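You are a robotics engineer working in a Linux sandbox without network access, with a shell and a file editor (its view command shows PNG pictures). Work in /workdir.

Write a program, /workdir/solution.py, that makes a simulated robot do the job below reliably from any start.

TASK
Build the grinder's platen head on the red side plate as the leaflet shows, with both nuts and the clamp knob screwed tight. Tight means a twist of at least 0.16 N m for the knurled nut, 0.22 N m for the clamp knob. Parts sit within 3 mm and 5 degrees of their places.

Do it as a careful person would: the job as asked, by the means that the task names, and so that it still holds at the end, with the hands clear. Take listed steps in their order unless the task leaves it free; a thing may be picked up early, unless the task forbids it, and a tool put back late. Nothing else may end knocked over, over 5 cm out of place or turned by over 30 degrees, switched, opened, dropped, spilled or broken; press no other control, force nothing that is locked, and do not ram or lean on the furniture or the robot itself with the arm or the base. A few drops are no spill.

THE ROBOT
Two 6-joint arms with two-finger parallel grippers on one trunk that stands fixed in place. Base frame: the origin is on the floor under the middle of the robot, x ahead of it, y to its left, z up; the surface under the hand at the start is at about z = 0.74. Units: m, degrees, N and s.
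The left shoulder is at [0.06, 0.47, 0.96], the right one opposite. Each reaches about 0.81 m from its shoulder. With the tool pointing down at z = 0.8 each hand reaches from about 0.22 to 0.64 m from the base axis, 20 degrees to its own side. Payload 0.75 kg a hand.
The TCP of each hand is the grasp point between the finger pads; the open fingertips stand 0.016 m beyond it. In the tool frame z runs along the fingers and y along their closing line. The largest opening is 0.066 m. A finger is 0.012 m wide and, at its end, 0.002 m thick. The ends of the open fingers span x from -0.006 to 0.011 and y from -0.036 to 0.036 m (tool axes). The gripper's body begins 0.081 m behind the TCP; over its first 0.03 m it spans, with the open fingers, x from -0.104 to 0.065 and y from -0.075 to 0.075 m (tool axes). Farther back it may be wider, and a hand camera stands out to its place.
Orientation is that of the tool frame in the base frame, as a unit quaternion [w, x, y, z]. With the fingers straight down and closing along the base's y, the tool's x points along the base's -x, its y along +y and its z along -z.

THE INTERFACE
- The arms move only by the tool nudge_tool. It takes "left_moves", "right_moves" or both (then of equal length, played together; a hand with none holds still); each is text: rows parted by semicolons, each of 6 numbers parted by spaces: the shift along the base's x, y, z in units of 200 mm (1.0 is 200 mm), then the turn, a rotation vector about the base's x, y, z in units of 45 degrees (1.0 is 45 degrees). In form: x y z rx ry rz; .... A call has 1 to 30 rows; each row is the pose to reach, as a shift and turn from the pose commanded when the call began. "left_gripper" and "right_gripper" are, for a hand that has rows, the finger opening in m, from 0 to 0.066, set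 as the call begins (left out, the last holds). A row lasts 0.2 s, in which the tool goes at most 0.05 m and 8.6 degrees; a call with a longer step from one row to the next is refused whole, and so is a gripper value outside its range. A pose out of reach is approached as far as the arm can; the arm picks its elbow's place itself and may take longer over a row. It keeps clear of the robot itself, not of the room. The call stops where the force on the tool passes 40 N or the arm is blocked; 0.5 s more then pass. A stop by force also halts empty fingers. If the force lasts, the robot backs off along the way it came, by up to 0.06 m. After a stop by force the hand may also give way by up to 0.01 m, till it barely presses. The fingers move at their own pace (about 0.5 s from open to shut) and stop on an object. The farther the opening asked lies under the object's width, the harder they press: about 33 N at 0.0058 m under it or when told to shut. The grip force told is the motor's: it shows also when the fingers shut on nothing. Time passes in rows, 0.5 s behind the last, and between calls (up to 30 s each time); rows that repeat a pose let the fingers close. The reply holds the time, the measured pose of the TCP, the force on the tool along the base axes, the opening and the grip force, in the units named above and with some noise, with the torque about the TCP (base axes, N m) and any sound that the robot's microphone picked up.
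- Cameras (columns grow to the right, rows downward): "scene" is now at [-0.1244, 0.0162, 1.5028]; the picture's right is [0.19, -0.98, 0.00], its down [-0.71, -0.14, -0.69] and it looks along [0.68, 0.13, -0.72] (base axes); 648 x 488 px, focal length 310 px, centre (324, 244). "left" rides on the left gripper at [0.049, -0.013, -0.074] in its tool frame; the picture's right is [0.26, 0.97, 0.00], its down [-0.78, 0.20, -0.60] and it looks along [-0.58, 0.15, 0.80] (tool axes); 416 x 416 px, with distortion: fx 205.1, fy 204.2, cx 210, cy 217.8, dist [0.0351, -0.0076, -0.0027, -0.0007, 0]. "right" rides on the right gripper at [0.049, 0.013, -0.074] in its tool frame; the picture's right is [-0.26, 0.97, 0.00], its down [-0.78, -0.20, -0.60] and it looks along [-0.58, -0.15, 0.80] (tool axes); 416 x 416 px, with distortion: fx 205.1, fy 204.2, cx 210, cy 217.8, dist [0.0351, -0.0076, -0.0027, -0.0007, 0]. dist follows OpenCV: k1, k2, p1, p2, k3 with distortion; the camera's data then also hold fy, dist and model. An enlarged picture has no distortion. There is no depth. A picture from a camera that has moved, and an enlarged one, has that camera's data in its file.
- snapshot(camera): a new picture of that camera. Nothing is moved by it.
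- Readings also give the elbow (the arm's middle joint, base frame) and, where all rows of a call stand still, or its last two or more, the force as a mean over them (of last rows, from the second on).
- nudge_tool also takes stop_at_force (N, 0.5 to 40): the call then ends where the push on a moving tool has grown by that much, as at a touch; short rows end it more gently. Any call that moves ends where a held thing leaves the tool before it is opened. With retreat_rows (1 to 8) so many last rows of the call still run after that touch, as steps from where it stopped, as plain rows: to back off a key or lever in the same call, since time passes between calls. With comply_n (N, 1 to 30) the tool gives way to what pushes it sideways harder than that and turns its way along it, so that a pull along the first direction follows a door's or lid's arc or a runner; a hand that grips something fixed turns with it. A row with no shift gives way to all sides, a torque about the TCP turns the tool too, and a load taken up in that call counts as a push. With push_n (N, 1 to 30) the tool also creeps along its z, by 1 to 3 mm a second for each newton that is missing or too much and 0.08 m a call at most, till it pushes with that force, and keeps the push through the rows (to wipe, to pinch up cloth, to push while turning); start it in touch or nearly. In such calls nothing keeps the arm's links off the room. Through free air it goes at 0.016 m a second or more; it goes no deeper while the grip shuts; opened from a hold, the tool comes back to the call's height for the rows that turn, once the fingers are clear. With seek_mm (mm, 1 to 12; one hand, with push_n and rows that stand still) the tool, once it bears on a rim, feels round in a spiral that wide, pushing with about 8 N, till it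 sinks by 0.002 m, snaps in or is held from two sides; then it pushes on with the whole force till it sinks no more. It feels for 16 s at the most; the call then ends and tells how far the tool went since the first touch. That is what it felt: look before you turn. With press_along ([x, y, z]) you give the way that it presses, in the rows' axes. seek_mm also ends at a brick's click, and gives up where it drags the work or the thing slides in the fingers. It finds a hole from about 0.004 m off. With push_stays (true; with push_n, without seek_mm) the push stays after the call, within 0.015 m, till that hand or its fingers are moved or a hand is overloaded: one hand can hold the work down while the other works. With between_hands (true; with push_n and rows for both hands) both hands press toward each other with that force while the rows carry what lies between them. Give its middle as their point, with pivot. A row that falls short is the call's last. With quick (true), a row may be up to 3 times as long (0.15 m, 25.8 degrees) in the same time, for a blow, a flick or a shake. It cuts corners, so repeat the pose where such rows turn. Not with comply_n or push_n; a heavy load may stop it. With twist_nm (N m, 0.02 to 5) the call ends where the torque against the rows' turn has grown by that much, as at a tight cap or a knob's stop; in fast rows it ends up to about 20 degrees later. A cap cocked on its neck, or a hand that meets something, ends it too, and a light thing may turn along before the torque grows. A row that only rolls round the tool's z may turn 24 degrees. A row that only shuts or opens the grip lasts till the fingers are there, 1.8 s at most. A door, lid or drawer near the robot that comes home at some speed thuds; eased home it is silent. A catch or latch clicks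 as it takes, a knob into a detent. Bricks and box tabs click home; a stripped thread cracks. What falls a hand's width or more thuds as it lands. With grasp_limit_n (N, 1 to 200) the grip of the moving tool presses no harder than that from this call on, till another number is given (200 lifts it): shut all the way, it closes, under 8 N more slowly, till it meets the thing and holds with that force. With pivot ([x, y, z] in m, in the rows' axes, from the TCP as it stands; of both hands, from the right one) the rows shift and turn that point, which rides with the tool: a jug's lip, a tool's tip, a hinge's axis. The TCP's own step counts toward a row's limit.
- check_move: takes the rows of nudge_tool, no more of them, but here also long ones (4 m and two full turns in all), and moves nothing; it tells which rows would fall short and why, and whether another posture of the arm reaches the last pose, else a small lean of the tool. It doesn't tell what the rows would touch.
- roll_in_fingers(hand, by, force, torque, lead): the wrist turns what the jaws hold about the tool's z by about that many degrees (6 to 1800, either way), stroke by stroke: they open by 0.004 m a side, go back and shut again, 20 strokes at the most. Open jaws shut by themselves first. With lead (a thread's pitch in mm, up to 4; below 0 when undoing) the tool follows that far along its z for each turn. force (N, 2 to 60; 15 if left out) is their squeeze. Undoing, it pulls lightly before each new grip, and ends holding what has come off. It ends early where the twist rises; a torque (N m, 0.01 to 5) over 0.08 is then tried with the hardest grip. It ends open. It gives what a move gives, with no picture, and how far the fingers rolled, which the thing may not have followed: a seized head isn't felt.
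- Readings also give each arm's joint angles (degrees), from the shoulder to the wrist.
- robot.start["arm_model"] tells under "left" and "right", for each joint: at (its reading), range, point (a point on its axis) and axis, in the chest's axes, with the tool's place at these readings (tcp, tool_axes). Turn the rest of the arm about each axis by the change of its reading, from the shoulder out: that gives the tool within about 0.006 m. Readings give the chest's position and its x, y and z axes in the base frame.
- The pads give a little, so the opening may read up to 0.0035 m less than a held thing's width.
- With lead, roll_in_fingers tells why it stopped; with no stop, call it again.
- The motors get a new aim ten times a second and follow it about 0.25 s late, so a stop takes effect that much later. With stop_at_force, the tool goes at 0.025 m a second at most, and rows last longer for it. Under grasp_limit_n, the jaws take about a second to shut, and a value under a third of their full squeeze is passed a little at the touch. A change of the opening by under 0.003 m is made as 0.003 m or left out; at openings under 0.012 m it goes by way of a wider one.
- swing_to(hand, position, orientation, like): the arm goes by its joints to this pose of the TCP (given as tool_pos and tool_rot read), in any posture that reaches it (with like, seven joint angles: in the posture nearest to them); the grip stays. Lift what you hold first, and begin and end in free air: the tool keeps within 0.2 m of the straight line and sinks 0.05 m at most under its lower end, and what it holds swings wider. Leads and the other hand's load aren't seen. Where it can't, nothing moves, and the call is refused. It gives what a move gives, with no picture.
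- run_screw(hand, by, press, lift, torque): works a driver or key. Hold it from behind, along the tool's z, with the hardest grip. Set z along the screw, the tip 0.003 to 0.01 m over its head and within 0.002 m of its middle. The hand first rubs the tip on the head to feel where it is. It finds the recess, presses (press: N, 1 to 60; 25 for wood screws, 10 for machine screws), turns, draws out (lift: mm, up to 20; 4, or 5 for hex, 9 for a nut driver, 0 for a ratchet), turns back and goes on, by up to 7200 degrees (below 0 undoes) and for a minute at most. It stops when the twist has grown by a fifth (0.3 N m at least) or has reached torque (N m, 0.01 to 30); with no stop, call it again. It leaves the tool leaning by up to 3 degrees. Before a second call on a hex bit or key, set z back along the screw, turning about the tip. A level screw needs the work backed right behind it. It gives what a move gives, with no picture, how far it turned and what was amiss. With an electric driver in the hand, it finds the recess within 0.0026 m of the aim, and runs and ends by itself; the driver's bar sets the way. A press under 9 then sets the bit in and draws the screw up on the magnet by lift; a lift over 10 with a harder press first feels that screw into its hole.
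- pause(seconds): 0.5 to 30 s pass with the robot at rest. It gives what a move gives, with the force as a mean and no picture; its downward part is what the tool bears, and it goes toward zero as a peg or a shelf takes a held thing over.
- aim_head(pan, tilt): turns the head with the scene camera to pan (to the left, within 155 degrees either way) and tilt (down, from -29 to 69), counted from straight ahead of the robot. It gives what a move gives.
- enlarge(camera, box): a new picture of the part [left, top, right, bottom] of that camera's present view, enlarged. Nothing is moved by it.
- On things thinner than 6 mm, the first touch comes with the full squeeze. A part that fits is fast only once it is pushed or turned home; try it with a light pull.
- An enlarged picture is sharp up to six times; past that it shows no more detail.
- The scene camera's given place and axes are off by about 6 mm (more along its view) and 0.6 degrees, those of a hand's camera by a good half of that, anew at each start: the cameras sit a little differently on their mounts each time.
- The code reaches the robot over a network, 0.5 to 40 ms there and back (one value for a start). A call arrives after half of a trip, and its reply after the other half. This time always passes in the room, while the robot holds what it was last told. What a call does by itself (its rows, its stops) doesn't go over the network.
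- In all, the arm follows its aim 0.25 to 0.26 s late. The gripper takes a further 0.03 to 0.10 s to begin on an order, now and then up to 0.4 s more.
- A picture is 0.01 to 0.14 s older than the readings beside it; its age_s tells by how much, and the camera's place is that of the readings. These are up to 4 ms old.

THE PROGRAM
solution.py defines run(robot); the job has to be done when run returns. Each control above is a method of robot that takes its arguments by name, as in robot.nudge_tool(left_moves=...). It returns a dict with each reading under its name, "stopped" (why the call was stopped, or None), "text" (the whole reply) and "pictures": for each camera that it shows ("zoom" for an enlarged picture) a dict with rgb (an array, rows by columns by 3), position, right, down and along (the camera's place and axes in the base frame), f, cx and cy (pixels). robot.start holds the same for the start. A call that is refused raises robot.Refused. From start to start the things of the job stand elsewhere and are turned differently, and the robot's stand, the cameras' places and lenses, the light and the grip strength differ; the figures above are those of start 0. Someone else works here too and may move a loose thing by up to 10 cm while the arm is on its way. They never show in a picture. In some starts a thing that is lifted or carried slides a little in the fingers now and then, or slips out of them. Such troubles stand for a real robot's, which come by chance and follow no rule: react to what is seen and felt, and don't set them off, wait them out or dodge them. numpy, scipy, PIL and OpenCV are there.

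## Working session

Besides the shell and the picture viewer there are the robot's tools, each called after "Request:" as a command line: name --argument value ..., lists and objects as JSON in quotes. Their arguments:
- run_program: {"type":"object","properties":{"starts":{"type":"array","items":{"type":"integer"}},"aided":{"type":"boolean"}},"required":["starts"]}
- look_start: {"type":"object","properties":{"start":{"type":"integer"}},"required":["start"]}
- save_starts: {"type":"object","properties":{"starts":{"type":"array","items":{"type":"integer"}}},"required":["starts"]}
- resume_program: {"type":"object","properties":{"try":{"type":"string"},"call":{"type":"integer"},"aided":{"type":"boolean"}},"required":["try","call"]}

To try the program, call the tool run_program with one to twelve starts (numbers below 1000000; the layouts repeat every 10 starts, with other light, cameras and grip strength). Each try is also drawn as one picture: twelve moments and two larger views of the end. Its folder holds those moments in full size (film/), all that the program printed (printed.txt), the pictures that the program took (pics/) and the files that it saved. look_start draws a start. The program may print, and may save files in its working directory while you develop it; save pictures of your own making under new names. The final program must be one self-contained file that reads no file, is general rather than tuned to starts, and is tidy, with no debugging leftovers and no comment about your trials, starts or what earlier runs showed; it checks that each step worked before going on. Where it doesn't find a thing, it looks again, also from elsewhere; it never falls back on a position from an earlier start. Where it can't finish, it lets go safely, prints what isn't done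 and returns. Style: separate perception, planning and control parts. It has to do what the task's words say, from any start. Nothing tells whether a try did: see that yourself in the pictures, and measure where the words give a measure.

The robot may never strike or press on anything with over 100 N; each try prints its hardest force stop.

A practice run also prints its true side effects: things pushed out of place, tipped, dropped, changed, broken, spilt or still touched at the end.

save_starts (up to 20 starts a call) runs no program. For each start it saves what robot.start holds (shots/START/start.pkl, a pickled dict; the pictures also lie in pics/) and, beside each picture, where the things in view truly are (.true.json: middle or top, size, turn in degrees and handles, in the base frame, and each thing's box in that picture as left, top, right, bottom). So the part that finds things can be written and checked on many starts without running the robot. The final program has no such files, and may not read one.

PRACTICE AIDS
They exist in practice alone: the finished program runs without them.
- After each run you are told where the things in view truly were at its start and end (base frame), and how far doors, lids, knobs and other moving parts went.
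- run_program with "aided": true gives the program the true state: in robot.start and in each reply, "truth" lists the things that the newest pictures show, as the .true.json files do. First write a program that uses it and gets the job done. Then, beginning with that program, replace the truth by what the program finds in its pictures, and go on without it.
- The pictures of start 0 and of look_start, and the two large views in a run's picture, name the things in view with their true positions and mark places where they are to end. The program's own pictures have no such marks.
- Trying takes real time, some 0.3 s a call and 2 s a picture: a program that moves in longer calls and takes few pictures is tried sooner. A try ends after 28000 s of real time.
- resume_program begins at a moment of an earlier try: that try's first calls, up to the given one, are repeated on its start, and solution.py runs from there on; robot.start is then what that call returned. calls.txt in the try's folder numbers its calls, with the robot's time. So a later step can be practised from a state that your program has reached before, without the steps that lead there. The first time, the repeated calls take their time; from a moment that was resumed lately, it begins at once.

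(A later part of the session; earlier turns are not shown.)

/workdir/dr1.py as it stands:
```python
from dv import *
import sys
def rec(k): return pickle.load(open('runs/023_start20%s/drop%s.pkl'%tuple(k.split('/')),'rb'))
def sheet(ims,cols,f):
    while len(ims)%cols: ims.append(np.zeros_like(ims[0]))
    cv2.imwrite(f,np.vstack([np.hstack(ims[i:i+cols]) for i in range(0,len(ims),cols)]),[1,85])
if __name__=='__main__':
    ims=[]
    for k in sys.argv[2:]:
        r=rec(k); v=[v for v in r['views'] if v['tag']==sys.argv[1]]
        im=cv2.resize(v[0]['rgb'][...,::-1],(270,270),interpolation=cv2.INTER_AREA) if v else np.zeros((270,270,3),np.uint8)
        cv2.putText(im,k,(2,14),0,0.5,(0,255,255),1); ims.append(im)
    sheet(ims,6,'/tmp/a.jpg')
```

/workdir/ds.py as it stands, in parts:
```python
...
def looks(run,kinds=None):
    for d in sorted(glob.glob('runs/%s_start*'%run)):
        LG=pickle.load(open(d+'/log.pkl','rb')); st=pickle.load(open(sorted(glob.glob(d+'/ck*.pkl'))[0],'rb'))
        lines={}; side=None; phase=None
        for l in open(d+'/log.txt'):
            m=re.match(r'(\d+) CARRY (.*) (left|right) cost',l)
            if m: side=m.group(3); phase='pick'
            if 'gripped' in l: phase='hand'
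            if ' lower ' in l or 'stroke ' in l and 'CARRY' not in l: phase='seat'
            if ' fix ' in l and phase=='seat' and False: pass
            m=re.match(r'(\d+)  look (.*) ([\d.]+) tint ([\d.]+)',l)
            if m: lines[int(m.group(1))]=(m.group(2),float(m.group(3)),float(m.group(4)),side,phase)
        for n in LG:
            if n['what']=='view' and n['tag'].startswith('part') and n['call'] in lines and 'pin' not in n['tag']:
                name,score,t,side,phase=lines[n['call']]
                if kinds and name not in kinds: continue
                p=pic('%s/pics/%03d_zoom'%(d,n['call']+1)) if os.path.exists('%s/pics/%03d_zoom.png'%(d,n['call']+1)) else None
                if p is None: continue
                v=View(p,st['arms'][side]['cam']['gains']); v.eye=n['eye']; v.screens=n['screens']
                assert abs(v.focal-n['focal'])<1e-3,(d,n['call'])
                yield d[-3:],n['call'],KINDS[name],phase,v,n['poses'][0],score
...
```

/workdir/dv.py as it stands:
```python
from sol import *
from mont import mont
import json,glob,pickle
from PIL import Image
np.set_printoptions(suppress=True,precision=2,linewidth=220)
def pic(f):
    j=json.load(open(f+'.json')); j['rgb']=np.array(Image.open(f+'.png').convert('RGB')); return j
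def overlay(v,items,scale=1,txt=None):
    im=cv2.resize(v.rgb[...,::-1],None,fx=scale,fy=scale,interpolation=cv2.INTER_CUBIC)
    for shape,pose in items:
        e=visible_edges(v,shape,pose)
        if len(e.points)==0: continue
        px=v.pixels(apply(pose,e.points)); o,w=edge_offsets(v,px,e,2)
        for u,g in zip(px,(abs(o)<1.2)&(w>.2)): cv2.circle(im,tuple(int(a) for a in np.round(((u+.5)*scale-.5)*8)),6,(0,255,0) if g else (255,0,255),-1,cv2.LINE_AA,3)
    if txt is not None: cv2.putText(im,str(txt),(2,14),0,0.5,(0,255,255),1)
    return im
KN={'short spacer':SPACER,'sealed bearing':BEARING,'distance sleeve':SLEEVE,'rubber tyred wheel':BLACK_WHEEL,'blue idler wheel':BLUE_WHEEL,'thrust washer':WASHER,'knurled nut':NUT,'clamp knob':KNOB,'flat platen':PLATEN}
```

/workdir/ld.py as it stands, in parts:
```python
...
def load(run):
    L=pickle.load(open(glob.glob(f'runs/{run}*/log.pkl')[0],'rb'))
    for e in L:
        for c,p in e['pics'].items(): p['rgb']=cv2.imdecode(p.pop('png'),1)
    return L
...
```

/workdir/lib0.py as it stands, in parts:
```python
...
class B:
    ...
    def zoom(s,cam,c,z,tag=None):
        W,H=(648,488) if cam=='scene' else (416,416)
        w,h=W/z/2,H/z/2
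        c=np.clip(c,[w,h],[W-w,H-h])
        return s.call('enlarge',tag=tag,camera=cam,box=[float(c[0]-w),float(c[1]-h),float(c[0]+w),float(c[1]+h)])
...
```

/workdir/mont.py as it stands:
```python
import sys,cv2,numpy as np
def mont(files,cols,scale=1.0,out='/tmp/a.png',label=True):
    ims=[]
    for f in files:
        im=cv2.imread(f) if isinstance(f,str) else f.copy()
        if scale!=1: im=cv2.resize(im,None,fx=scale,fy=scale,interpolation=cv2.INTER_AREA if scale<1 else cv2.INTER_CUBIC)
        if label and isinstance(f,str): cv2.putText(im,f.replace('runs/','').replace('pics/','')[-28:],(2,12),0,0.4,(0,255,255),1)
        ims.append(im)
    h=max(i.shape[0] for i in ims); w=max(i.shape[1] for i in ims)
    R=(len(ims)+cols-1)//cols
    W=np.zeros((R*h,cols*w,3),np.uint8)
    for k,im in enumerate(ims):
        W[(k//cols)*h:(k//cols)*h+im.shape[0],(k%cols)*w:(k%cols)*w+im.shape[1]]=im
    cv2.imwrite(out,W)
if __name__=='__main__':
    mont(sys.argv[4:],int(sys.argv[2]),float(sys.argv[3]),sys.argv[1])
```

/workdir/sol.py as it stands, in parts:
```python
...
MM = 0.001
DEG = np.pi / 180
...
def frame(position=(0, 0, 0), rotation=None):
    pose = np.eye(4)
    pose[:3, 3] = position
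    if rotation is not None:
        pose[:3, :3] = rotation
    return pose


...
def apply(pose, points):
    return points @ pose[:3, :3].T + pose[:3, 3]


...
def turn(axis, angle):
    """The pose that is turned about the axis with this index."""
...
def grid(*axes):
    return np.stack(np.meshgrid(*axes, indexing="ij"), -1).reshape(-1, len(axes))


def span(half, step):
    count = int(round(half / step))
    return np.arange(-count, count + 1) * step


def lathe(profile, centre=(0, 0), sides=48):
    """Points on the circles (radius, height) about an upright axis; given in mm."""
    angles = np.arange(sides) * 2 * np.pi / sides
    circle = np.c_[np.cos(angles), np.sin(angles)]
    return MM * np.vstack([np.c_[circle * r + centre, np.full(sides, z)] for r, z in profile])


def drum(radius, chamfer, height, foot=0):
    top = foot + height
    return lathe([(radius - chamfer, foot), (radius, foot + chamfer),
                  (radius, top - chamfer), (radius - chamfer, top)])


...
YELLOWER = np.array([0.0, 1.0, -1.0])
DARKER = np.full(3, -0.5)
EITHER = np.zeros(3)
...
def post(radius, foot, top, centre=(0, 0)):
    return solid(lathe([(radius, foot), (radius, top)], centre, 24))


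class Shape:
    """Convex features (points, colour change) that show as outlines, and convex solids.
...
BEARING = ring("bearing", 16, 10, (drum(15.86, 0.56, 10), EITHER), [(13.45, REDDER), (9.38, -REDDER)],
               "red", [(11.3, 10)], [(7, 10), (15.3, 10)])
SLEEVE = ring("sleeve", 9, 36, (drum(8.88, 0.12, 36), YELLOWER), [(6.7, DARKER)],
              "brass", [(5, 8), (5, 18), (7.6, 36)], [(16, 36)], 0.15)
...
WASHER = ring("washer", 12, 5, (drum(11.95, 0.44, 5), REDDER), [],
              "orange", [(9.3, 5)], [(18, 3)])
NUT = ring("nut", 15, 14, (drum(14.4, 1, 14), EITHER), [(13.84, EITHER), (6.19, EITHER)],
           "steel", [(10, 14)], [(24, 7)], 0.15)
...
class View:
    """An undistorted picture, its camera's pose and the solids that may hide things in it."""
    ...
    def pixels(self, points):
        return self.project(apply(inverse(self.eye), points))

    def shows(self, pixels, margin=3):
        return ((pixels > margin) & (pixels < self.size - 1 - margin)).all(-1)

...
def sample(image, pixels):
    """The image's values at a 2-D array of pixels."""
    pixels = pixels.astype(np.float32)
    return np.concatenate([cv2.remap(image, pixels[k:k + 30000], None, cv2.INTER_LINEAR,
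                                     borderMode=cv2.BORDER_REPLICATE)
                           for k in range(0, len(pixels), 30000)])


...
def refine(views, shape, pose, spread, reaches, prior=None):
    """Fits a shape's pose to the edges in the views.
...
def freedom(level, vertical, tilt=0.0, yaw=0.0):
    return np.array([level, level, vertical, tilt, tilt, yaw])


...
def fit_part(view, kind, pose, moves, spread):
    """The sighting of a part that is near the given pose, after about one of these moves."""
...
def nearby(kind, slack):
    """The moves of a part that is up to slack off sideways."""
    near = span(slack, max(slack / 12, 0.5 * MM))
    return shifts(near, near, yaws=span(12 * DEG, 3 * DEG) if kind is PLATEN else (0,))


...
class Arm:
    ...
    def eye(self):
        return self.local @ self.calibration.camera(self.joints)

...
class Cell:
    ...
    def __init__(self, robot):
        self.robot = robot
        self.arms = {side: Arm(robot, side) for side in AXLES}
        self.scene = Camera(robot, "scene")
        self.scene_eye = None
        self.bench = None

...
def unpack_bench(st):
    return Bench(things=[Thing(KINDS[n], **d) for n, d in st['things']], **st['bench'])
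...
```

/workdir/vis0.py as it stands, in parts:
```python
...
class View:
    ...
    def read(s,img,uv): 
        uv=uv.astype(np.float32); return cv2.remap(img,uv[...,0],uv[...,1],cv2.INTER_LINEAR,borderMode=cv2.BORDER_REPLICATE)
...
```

```bash
cd /workdir && python3 - <<'E'
s=open('ds.py').read()
s=s.replace("        lines={};","        Z=dict(zip([int(l.split()[0]) for l in open(d+'/calls.txt') if 'enlarge' in l],sorted((f[:-4] for f in glob.glob(d+'/pics/*zoom.png')),key=lambda f:int(os.path.basename(f).split('_')[0]))))\n        lines={};")
s=s.replace("pic('%s/pics/%03d_zoom'%(d,n['call']+1)) if os.path.exists('%s/pics/%03d_zoom.png'%(d,n['call']+1)) else None","pic(Z[n['call']]) if n['call'] in Z else None")
open('ds.py','w').write(s)
E
python3 ds.py
```

```text
spacer 112
    0 [ 0.04 -0.06 -3.3   0.87  1.  ]
    2 [ 0.04 -0.03 -2.56  0.9   1.  ]
    50 [0.1  0.14 0.33 1.   1.  ]
    98 [0.29 0.33 0.56 1.   1.  ]
    100 [0.31 0.35 0.7  1.   1.  ]
    low q [(300, 113, 'hand', np.float64(0.87)), (309, 64, 'hand', np.float64(0.89)), (309, 60, 'hand', np.float64(0.9)), (300, 85, 'hand', np.float64(0.91)), (301, 76, 'seat', np.float64(0.92)), (301, 63, 'hand', np.float64(0.92))]
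bearing 233
    0 [0.13 0.52 0.04 0.64 1.  ]
    2 [0.15 0.58 0.06 0.89 1.  ]
    50 [0.25 0.85 0.14 0.98 1.  ]
    98 [0.44 0.91 0.2  1.   1.  ]
    100 [0.5  0.93 0.21 1.   1.  ]
    low q [(303, 381, 'pick', np.float64(0.64)), (309, 364, 'pick', np.float64(0.66)), (309, 361, 'pick', np.float64(0.79)), (303, 379, 'pick', np.float64(0.81)), (305, 164, 'hand', np.float64(0.89)), (309, 307, 'pick', np.float64(0.89))]
sleeve 134
    0 [0.4  0.49 0.52 0.43 0.33]
    2 [0.41 0.59 0.53 0.52 0.89]
    50 [0.51 0.75 0.65 0.77 1.  ]
    98 [0.65 0.92 0.7  0.92 1.  ]
    100 [0.7  0.93 0.71 0.96 1.  ]
    low q [(305, 203, 'pick', np.float64(0.43)), (300, 203, 'pick', np.float64(0.51)), (301, 212, 'hand', np.float64(0.52)), (301, 211, 'hand', np.float64(0.52)), (300, 289, 'hand', np.float64(0.56)), (301, 204, 'pick', np.float64(0.56))]
black wheel 102
    0 [ 0.07 -0.11 -2.03  0.44  1.  ]
    2 [ 0.07 -0.06 -1.72  0.47  1.  ]
    50 [0.14 0.05 0.36 0.96 1.  ]
    98 [0.23 0.17 0.74 1.   1.  ]
    100 [0.26 0.22 0.78 1.   1.  ]
    low q [(305, 379, 'pick', np.float64(0.44)), (305, 388, 'pick', np.float64(0.45)), (305, 365, 'pick', np.float64(0.47)), (305, 397, 'pick', np.float64(0.5)), (305, 340, 'seat', np.float64(0.51)), (305, 342, 'seat', np.float64(0.52))]
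blue wheel 45
    0 [  0.15  -0.9  -49.48   0.92   1.  ]
    2 [  0.17  -0.89 -47.98   0.92   1.  ]
    50 [  0.25  -0.85 -34.49   0.97   1.  ]
    98 [  0.3   -0.52 -23.97   0.99   1.  ]
    100 [  0.31  -0.45 -21.91   0.99   1.  ]
    low q [(302, 316, 'pick', np.float64(0.92)), (300, 369, 'hand', np.float64(0.92)), (301, 364, 'hand', np.float64(0.92)), (307, 289, 'hand', np.float64(0.93)), (308, 298, 'hand', np.float64(0.93)), (304, 287, 'hand', np.float64(0.93))]
washer 99
    0 [0.2  0.29 0.11 0.41 0.07]
    2 [0.23 0.38 0.31 0.54 0.46]
    50 [0.39 0.8  0.41 0.99 1.  ]
    98 [0.96 0.89 0.46 1.   1.  ]
    100 [1.02 0.9  0.47 1.   1.  ]
    low q [(301, 470, 'seat', np.float64(0.41)), (307, 379, 'seat', np.float64(0.51)), (300, 542, 'seat', np.float64(0.54)), (309, 406, 'seat', np.float64(0.56)), (300, 535, 'hand', np.float64(0.7)), (306, 362, 'seat', np.float64(0.7))]
nut 175
    0 [ 0.4  -0.04 -7.87  0.62  0.  ]
    2 [ 0.44 -0.02 -3.67  0.77  0.15]
    50 [0.62 0.11 0.49 0.95 1.  ]
    98 [0.99 0.29 0.61 0.99 1.  ]
    100 [1.08 0.31 0.82 1.   1.  ]
    low q [(309, 529, 'pick', np.float64(0.62)), (309, 458, 'pick', np.float64(0.66)), (300, 572, 'seat', np.float64(0.66)), (309, 453, 'pick', np.float64(0.73)), (303, 652, 'seat', np.float64(0.82)), (306, 601, 'hand', np.float64(0.83))]
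platen 59
    0 [ 0.41 -0.06 -5.2   0.64  0.7 ]
    2 [ 0.43 -0.05 -4.93  0.69  0.76]
    50 [0.63 0.   0.31 0.94 1.  ]
    98 [0.93 0.09 2.01 0.99 1.  ]
    100 [0.96 0.14 2.39 0.99 1.  ]
    low q [(300, 953, 'pick', np.float64(0.64)), (300, 948, 'pick', np.float64(0.69)), (304, 793, 'hand', np.float64(0.7)), (302, 900, 'pick', np.float64(0.7)), (306, 826, 'hand', np.float64(0.71)), (304, 790, 'hand', np.float64(0.74))]
clamp knob 81
    0 [ 0.07 -0.05 -3.35  0.51  1.  ]
    2 [ 0.08 -0.04 -1.19  0.6   1.  ]
    50 [0.13 0.2  0.45 0.9  1.  ]
    98 [0.22 0.31 0.56 0.98 1.  ]
    100 [0.35 0.35 0.59 0.98 1.  ]
    low q [(306, 929, 'hand', np.float64(0.51)), (306, 922, 'pick', np.float64(0.59)), (306, 930, 'hand', np.float64(0.61)), (306, 933, 'hand', np.float64(0.63)), (306, 920, 'pick', np.float64(0.76)), (307, 1147, 'seat', np.float64(0.83))]
```

```bash
cd /workdir && cat > t1.py <<'E'
from ds import *
from dr1 import sheet
ims=[]; W=[]
D=[x for x in looks('024',['sleeve','clamp knob'])]
pickle.dump([(s,c,k.name,ph,v.rgb,v.image,v.eye,v.focal,v.centre,v.screens,p,sc) for s,c,k,ph,v,p,sc in D],open('/tmp/D.pkl','wb'))
S=[x for x in D if x[2] is SLEEVE]
for s,call,kind,phase,v,pose,score in S[::11][:12]:
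    d=v.eye[:3,3]-pose[:3,3]; a=np.arctan2(d[1],d[0]); P=frame(pose[:3,3])@turn(2,a)
    g=grid(span(12*MM,.1*MM),span(12*MM,.1*MM),(.036,)); im=sample(v.image,v.pixels(apply(P,g)).reshape(241,241,2))
    im=np.clip(im[...,::-1]*1.2,0,255).astype(np.uint8).copy()
    for r in (6.7,8.88):
        for t in np.arange(0,360,15)*DEG: cv2.circle(im,(int(120+10*r*np.cos(t)+.5),int(120+10*r*np.sin(t)+.5)),1,(255,0,0),-1)
    cv2.putText(im,'%s %d %s %.2f'%(s,call,phase,score),(2,14),0,0.45,(0,255,255),1); ims.append(im)
sheet(ims,6,'/tmp/a.jpg')
# wood colour
for d in sorted(glob.glob('runs/024_start*')):
    st=pickle.load(open(sorted(glob.glob(d+'/ck*.pkl'))[0],'rb')); b=unpack_bench(st); out=[]
    Z=sorted((f[:-4] for f in glob.glob(d+'/pics/*zoom.png')),key=lambda f:int(os.path.basename(f).split('_')[0]))
    pts=np.vstack([t.place+lathe([(24,-8)],sides=12) for t in b.things if t.kind in (BEARING,WASHER,NUT)])
    for f in Z[2:12]:
        v=View(pic(f),st['scene']['gains']); v.eye=st['job']['scene_eye']; px=v.pixels(pts); px=px[v.shows(px)]
        if len(px): out.append(sample(v.image,px[None])[0])
    c=np.vstack(out); w=(c[:,0]-c[:,2])/(c.max(1)+10); h=(c[:,1]-c[:,2])/np.maximum(c[:,0]-c[:,2],1)
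    print(d[-3:],'wood warmth',np.percentile(w,[10,50,90]),'hue',np.percentile(h,[10,50,90]))
E
python3 t1.py
```

```text
300 wood warmth [0.21 0.27 0.38] hue [0.13 0.5  0.51]
301 wood warmth [0.25 0.33 0.44] hue [0.43 0.52 0.53]
302 wood warmth [0.22 0.31 0.4 ] hue [0.17 0.52 0.53]
303 wood warmth [0.25 0.35 0.47] hue [0.18 0.53 0.54]
304 wood warmth [0.23 0.31 0.41] hue [0.16 0.52 0.53]
305 wood warmth [0.21 0.28 0.42] hue [0.19 0.51 0.54]
306 wood warmth [0.19 0.27 0.57] hue [0.12 0.5  0.52]
307 wood warmth [0.19 0.29 0.42] hue [0.26 0.53 0.56]
308 wood warmth [0.17 0.23 0.49] hue [0.1  0.51 0.53]
309 wood warmth [0.25 0.33 0.61] hue [0.17 0.53 0.55]
```

View /tmp/a.jpg

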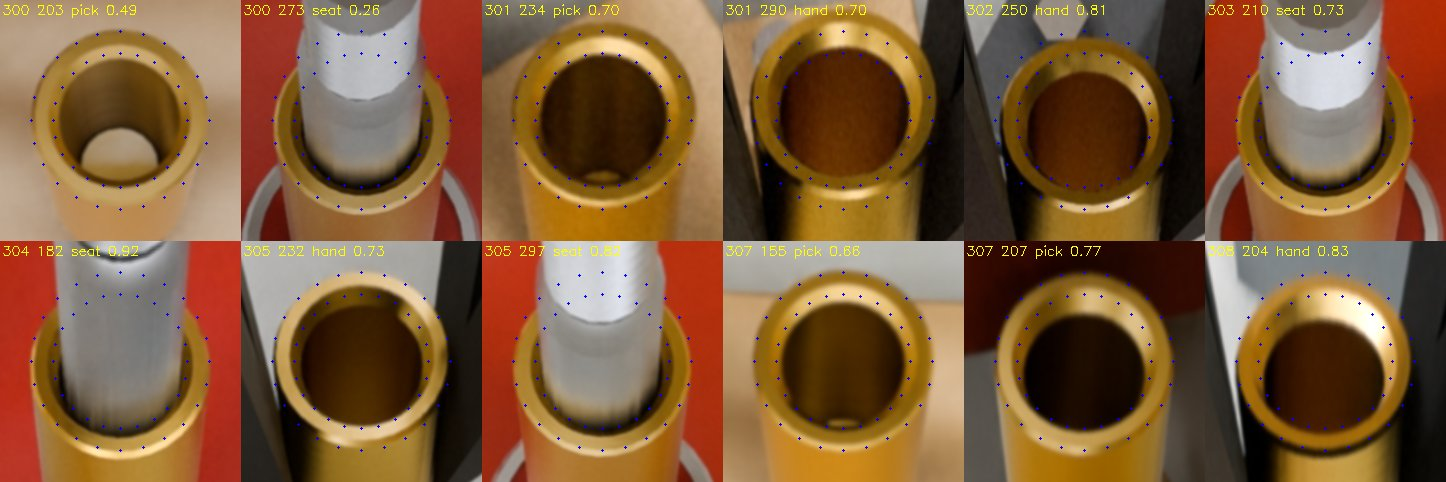

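```bash
cd /workdir && cat > t1.py <<'E'
from dv import *
import multiprocessing as mp,itertools
cv2.setNumThreads(1)
D=pickle.load(open('/tmp/D.pkl','rb'))
def mk(d):
    v=View(dict(rgb=d[4],right=[1,0,0],down=[0,1,0],along=[0,0,1],position=[0,0,0],f=d[7],cx=0,cy=0)); v.image,v.eye,v.centre,v.screens=d[5],d[6],d[8],d[9]; return v
S=[(d,mk(d)) for d in D if d[2]=='sleeve'][::2]
def shape(R,c,r1,r2,dz,cue,top):
    F=[(drum(R,c,36),cue)]+[(lathe([(r2,z)]),DARKER) for z in (dz,36-dz)]
    if r1: F+=[(lathe([(r1,z)]),EITHER) for z in (0,36)]
    if top: F+=[(lathe([(top,z)]),EITHER) for z in (0,36)]
    return Shape(F,[post(9,1,35)],.1*MM)
def ev(p):
    sh=SLEEVE.shape if p is None else shape(*p[:5],{'Y':YELLOWER,'E':EITHER}[p[5]],p[6]); Q=[];Z=[]
    for d,v in S:
        f=refine([v],sh,d[10],freedom(2*MM,3*MM,1.5*DEG*(d[3]!='pick'),0),(6,4,3,2.5,2)); Q.append(f.quality)
        if d[3]=='seat': Z.append(f.pose[2,3]-.818)
    return p,np.round([np.mean(Q),np.percentile(Q,5),min(Q),np.mean(Z)*1e3,np.std(Z)*1e3],2)
P=[None]+[(R,c,r1,r2,dz,cue,0) for R,c in ((8.95,.5),) for r1 in (0,7.3) for r2,dz in ((6.1,1.2),(6.2,1.0)) for cue in 'YE']+[(R,c,7.3,6.1,1.2,'E',0) for R,c in ((8.85,.5),(9.0,.6),(8.95,.3))]+[(8.95,.5,r,6.1,1.2,'E',0) for r in (7.15,7.45)]
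for r in mp.Pool(2).imap(ev,P): print(*r,flush=True)
E
OMP_NUM_THREADS=1 python3 t1.py
```

```text
None [0.76 0.59 0.49 1.19 1.18]
(8.95, 0.5, 0, 6.1, 1.2, 'Y', 0) [0.82 0.59 0.42 0.73 1.25]
(8.95, 0.5, 0, 6.1, 1.2, 'E', 0) [0.88 0.64 0.52 0.96 0.74]
(8.95, 0.5, 0, 6.2, 1.0, 'Y', 0) [0.85 0.59 0.43 0.83 1.23]
(8.95, 0.5, 0, 6.2, 1.0, 'E', 0) [0.9  0.68 0.53 0.93 0.72]
(8.95, 0.5, 7.3, 6.1, 1.2, 'Y', 0) [ 0.83  0.53  0.39 -0.05  0.66]
(8.95, 0.5, 7.3, 6.1, 1.2, 'E', 0) [0.85 0.53 0.47 0.68 0.42]
(8.95, 0.5, 7.3, 6.2, 1.0, 'Y', 0) [ 0.85  0.57  0.39 -0.05  0.66]
(8.95, 0.5, 7.3, 6.2, 1.0, 'E', 0) [0.86 0.54 0.48 0.68 0.42]
(8.85, 0.5, 7.3, 6.1, 1.2, 'E', 0) [0.85 0.54 0.44 1.81 0.51]
(9.0, 0.6, 7.3, 6.1, 1.2, 'E', 0) [0.85 0.55 0.46 0.27 0.39]
(8.95, 0.3, 7.3, 6.1, 1.2, 'E', 0) [0.85 0.52 0.46 0.42 0.4 ]
(8.95, 0.5, 7.15, 6.1, 1.2, 'E', 0) [0.86 0.54 0.48 1.   0.5 ]
(8.95, 0.5, 7.45, 6.1, 1.2, 'E', 0) [0.78 0.51 0.44 0.6  0.44]
```

```bash
cd /workdir && python3 - <<'E'
s=open('t1.py').read()
s=s[:s.index('P=[None]')].replace("[::2]","")+'''
from dr1 import sheet
sh=shape(9.0,.5,7.25,6.2,1.0,EITHER,0); SLEEVE.shape=sh; R=[]
for d,v in S:
    seen=fit_part(v,SLEEVE,d[10],nearby(SLEEVE,3*MM),freedom(2*MM,3*MM,1.5*DEG*(d[3]!='pick'),0)); R.append((seen.score,d,v,seen.pose))
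R.sort(key=first); print(np.round([r[0] for r in R[:20]],2),np.mean([r[0] for r in R]))
sheet([cv2.resize(overlay(v,[(sh,p)],1,'%s %d %s %.2f'%(d[0],d[1],d[3],q)),(350,350)) for q,d,v,p in R[:8]],4,'/tmp/a.jpg')
'''
open('t2.py','w').write(s)
E
python3 t2.py
```

```text
[0.41 0.42 0.5  0.51 0.54 0.55 0.59 0.62 0.63 0.68 0.69 0.71 0.72 0.77 0.78 0.78 0.78 0.79 0.82 0.82] 0.8839019749882383
```

View /tmp/a.jpg

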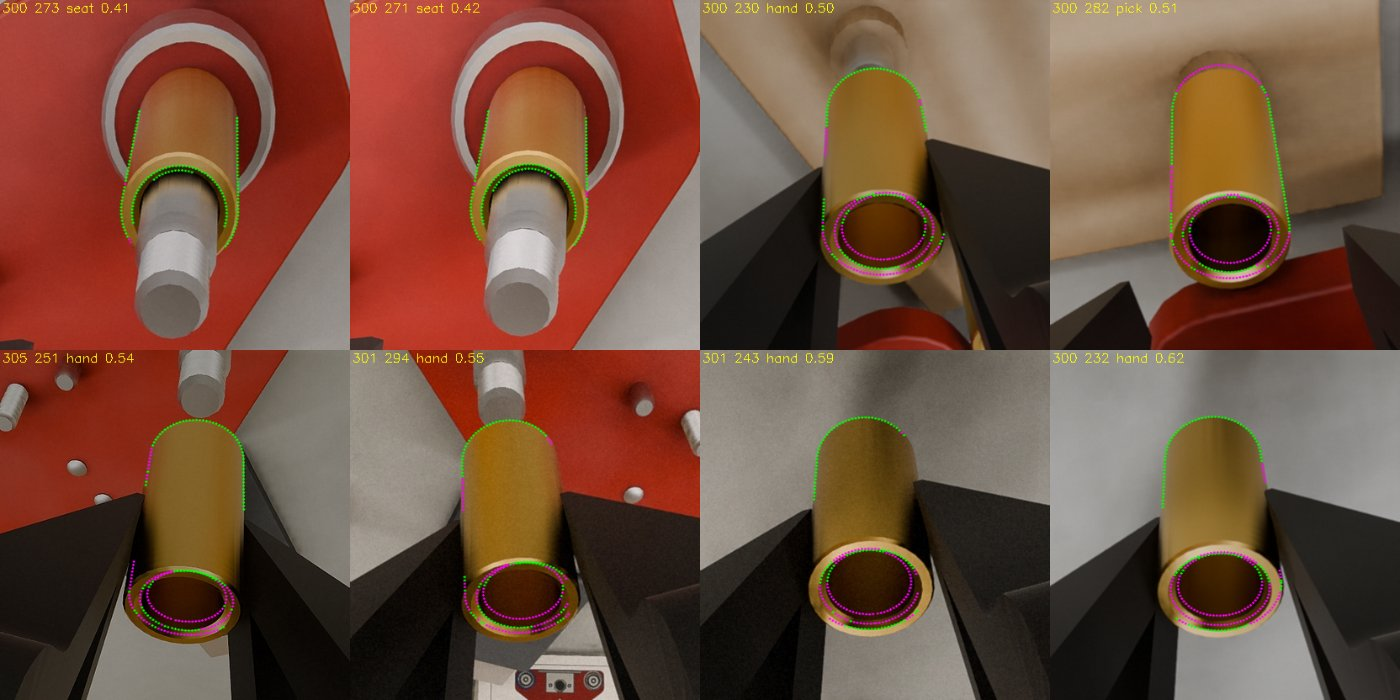

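```bash
cd /workdir; ls; wc -l src/*
```

```text
an1.py
an10.py
an2.py
an3.py
an4.py
an5.py
an6.py
an7.py
an8.py
an9.py
ba1.py
ba2.py
build.py
col0.py
col1.py
col2.py
det0.py
det1.py
det2.py
dr0.py
dr1.py
dr2.py
ds.py
dv.py
ed.py
fing0.py
geo0.py
kin0.py
kn0.py
kn1.py
ld.py
lib0.py
lint.py
mont.py
nut0.py
pics
pl1.py
pl2.py
plat0.py
poses0.pkl
rs.py
runs
shots
sol.py
solution.py
src
src_021
src_023
src_024
start0
t1.py
t2.py
vis0.py
x1.py
x2.py
x3.py
x4.py
x5.py
x6.py
   133 src/10_geometry.py
   257 src/20_shapes.py
   124 src/30_arm_model.py
   466 src/40_perception.py
   268 src/50_planning.py
   157 src/60_control.py
   247 src/70_cell.py
   340 src/80_job.py
    98 src/90_dbg.py
  2090 total
```

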